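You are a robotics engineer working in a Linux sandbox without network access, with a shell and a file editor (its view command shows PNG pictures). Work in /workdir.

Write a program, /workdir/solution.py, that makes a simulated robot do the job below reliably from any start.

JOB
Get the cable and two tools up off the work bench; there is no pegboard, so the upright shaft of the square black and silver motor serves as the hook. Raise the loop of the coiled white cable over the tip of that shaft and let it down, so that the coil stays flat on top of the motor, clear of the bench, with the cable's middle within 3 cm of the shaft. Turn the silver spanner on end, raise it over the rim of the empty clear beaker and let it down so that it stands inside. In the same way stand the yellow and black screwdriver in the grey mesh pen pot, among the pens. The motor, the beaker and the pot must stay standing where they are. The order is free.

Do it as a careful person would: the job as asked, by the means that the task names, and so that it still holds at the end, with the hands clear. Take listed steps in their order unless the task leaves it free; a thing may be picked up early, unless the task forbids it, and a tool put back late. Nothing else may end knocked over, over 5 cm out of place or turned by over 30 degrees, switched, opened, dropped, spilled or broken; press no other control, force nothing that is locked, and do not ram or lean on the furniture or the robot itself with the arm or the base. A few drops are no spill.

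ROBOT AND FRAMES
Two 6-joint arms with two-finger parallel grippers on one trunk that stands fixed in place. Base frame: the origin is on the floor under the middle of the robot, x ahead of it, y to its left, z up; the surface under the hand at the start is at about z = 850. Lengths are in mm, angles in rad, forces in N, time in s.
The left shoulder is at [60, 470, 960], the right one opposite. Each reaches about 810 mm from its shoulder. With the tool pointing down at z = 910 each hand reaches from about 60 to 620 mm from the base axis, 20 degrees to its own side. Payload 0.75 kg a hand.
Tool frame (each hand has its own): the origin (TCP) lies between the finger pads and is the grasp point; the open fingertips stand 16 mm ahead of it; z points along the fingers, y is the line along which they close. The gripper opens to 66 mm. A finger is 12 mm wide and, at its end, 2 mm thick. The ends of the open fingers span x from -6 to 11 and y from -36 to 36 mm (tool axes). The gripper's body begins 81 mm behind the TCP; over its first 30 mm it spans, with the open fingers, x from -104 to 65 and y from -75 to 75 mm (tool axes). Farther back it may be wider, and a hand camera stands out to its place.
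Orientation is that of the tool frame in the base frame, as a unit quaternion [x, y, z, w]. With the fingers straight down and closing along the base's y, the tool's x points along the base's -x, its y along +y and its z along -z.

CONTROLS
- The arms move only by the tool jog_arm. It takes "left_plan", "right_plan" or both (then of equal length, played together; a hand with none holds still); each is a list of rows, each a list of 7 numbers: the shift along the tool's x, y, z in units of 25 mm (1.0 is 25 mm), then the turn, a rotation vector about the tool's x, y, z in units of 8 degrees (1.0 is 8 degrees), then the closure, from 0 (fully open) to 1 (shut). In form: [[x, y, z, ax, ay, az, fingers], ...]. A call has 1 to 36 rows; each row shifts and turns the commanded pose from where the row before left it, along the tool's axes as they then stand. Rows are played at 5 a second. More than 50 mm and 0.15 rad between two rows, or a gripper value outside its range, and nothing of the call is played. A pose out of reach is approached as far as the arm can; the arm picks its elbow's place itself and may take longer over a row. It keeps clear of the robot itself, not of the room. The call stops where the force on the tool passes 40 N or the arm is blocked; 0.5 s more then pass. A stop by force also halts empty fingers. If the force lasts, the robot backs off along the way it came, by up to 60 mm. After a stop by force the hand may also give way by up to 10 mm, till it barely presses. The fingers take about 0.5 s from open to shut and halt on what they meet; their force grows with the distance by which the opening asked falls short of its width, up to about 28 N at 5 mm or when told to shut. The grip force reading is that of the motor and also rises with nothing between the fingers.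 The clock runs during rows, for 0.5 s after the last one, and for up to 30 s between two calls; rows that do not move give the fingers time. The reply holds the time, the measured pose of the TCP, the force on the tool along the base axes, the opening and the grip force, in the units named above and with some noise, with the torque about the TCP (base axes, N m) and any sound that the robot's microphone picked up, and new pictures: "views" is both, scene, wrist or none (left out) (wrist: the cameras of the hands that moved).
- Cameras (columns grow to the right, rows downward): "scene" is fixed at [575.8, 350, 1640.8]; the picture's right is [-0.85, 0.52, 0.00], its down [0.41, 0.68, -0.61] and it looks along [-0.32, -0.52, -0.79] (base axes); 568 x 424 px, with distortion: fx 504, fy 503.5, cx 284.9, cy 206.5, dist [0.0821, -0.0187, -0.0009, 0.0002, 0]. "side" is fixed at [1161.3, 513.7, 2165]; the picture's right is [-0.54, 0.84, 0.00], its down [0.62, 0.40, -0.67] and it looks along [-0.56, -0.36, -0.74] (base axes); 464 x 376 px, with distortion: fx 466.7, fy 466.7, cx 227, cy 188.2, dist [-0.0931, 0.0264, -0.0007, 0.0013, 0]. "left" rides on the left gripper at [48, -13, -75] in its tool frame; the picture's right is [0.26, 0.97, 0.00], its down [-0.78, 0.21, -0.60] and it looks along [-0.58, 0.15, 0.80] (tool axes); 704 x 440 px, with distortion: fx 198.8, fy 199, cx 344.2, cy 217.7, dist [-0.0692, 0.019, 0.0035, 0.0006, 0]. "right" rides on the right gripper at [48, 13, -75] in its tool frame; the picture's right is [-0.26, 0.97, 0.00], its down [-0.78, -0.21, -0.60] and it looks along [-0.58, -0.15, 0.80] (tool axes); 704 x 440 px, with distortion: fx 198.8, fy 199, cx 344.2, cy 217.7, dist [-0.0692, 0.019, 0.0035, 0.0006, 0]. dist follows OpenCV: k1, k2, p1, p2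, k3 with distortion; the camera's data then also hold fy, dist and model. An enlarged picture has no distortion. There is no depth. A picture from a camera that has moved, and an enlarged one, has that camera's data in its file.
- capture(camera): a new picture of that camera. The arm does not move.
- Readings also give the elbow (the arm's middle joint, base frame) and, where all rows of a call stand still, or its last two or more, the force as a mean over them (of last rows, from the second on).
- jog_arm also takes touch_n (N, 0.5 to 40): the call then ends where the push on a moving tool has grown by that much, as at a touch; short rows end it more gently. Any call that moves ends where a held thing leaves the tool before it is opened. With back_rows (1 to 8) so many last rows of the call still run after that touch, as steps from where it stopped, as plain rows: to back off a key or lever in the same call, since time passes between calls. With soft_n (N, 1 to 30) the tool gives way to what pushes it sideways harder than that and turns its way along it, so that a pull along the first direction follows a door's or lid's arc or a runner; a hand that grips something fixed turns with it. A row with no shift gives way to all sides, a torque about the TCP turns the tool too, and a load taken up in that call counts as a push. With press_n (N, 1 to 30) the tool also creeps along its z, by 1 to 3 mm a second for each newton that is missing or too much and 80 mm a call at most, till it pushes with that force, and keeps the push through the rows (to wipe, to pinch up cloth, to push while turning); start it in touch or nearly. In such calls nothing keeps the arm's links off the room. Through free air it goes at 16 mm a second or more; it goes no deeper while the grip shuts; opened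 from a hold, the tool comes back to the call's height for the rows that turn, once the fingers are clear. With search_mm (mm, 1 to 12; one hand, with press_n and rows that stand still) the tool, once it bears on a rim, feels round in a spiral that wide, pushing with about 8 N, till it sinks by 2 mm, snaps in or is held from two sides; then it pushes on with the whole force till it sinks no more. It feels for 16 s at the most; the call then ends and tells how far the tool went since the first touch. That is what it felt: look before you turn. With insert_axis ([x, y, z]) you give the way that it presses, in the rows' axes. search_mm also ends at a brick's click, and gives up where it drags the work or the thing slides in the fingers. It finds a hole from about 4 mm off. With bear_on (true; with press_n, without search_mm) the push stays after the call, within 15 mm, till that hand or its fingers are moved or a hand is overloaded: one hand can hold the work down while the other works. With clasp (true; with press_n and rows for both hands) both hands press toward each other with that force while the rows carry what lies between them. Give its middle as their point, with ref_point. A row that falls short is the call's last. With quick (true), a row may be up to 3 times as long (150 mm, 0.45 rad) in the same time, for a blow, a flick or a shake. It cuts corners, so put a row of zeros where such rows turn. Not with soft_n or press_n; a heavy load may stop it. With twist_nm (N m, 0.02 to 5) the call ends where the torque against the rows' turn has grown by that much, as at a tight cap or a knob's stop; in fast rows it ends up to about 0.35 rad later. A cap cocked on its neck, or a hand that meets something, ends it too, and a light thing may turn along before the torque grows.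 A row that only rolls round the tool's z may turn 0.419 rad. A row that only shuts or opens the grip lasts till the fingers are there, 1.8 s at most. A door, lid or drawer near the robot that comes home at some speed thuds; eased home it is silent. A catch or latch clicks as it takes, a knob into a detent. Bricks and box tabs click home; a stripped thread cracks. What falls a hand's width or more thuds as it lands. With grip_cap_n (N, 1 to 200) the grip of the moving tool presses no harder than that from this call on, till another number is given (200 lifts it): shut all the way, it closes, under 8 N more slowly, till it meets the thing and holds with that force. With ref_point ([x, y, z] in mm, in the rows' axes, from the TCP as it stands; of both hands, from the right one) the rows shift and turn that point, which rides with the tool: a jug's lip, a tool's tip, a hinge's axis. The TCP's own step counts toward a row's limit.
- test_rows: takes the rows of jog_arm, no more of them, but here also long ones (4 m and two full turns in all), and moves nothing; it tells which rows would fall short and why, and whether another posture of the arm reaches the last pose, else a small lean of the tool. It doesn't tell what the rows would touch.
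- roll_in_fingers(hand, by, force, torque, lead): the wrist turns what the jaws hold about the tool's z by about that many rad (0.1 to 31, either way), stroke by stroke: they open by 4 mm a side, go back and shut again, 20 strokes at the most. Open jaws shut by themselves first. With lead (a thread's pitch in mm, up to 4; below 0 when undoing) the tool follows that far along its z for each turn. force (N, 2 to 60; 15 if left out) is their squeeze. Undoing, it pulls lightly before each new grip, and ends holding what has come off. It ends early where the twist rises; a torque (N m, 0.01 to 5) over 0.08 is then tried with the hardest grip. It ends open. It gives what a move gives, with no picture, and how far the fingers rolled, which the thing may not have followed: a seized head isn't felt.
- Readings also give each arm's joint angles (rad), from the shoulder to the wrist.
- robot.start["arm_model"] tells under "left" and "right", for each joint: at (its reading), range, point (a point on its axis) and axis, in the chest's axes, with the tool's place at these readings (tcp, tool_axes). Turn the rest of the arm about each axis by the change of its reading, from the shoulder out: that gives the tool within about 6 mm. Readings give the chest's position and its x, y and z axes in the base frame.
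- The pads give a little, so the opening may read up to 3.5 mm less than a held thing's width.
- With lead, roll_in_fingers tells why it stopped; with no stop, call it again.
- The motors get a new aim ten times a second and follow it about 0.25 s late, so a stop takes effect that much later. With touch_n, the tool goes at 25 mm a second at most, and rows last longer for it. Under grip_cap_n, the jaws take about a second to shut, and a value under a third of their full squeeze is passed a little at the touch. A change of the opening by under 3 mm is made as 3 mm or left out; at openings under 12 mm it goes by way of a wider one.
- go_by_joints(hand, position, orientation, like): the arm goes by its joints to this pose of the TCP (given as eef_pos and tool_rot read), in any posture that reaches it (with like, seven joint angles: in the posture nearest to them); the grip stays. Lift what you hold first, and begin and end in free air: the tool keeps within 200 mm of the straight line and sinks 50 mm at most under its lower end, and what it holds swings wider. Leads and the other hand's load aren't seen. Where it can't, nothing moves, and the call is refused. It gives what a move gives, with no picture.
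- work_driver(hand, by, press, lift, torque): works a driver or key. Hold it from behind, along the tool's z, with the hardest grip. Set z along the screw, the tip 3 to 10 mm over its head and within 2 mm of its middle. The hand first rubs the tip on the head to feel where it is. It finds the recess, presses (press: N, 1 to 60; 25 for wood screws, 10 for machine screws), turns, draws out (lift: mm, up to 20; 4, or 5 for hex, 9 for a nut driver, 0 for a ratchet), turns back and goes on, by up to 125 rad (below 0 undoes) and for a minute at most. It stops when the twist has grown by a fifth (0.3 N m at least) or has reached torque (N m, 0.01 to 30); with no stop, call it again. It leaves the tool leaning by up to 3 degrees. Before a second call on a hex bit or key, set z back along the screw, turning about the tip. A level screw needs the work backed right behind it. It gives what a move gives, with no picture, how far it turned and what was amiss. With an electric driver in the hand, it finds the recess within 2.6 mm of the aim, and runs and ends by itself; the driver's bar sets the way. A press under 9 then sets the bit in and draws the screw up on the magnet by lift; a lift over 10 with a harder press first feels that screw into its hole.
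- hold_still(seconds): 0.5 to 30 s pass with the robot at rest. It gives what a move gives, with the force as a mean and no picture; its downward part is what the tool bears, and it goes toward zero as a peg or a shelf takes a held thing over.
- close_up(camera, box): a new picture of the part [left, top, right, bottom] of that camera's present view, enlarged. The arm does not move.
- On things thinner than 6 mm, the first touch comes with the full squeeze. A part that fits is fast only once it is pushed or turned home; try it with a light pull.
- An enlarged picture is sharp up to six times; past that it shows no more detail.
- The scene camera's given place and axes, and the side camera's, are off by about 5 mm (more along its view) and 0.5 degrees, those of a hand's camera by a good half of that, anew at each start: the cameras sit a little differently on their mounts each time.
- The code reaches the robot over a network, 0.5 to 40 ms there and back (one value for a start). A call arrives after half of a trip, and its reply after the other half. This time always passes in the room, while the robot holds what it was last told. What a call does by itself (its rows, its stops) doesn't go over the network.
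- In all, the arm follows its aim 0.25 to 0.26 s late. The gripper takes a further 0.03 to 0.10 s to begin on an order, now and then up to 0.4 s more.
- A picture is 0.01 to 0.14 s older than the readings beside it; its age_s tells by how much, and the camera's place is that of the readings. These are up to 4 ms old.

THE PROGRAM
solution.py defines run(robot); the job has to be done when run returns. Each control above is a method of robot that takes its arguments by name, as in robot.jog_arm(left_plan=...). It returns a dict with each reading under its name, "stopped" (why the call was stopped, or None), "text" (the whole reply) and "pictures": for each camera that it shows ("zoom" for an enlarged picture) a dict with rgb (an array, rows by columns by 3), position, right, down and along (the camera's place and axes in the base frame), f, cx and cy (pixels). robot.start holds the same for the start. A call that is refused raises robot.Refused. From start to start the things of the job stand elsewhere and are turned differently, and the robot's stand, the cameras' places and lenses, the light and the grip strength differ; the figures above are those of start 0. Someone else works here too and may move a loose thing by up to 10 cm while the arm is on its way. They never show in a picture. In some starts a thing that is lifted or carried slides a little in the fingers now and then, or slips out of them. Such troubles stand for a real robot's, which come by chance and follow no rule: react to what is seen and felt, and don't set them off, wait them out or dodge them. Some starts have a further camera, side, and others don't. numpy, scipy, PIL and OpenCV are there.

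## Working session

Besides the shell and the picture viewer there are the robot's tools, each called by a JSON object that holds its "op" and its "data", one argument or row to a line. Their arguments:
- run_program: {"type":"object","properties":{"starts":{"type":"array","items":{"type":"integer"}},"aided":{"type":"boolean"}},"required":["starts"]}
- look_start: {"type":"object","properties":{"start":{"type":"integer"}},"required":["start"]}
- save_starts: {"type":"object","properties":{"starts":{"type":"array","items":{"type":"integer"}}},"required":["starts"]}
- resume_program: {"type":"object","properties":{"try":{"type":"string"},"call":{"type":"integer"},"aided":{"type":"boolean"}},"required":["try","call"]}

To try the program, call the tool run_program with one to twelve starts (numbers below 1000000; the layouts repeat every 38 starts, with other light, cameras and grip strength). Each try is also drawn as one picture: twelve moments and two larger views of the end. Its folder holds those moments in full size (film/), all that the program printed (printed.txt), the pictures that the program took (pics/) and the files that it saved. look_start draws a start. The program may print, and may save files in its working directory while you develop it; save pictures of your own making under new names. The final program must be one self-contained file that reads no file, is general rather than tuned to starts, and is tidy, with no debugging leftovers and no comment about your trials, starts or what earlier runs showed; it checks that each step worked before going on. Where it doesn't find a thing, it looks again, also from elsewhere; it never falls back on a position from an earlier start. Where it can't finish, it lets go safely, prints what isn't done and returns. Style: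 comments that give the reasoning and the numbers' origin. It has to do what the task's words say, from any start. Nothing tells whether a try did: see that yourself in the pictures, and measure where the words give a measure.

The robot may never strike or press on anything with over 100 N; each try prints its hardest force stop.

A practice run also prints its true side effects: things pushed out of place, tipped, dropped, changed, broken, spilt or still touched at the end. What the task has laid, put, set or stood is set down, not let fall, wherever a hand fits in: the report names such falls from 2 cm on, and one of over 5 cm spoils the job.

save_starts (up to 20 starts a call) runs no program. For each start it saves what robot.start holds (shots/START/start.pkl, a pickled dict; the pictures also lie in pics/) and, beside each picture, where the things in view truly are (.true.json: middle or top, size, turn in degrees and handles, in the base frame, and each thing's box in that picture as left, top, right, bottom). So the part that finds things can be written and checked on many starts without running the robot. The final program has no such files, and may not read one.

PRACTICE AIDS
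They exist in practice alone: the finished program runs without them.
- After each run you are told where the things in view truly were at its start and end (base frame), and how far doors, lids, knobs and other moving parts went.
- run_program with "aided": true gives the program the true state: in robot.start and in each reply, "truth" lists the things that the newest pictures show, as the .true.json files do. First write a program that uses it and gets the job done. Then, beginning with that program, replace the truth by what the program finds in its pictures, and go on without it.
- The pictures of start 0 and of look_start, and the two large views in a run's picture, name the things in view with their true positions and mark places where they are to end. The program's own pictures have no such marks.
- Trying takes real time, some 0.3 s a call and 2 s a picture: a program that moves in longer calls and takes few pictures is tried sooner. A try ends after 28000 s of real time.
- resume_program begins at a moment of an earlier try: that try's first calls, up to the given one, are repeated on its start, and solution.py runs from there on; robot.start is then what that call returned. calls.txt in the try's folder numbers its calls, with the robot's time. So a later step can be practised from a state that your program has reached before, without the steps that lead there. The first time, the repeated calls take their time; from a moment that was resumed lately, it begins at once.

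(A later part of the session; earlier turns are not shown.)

View /workdir/tmp/final_ends.png

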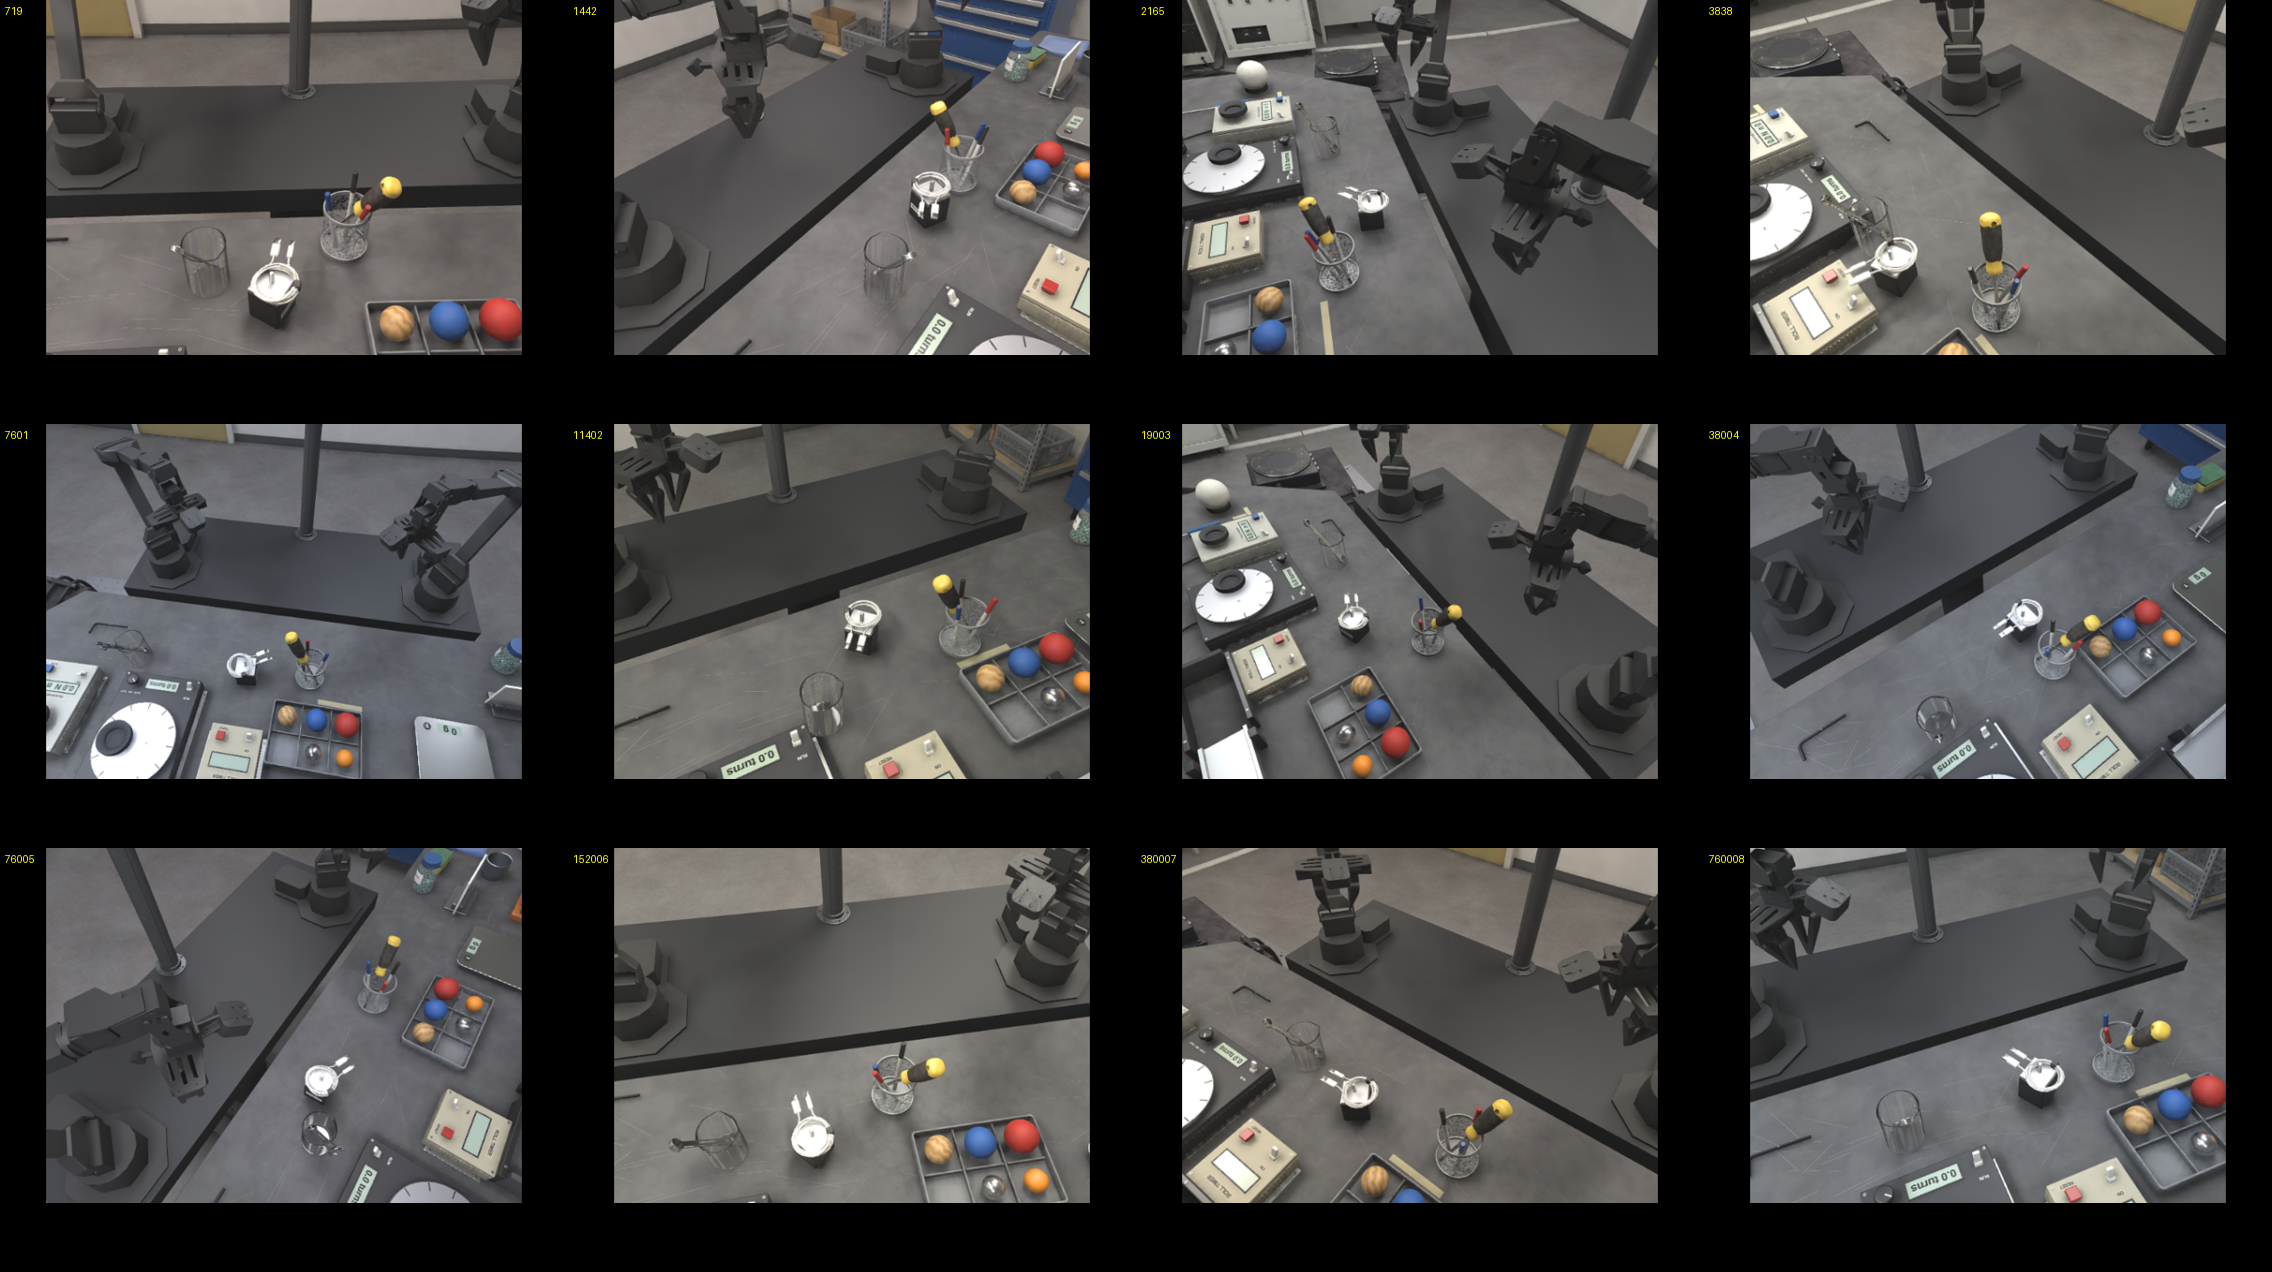

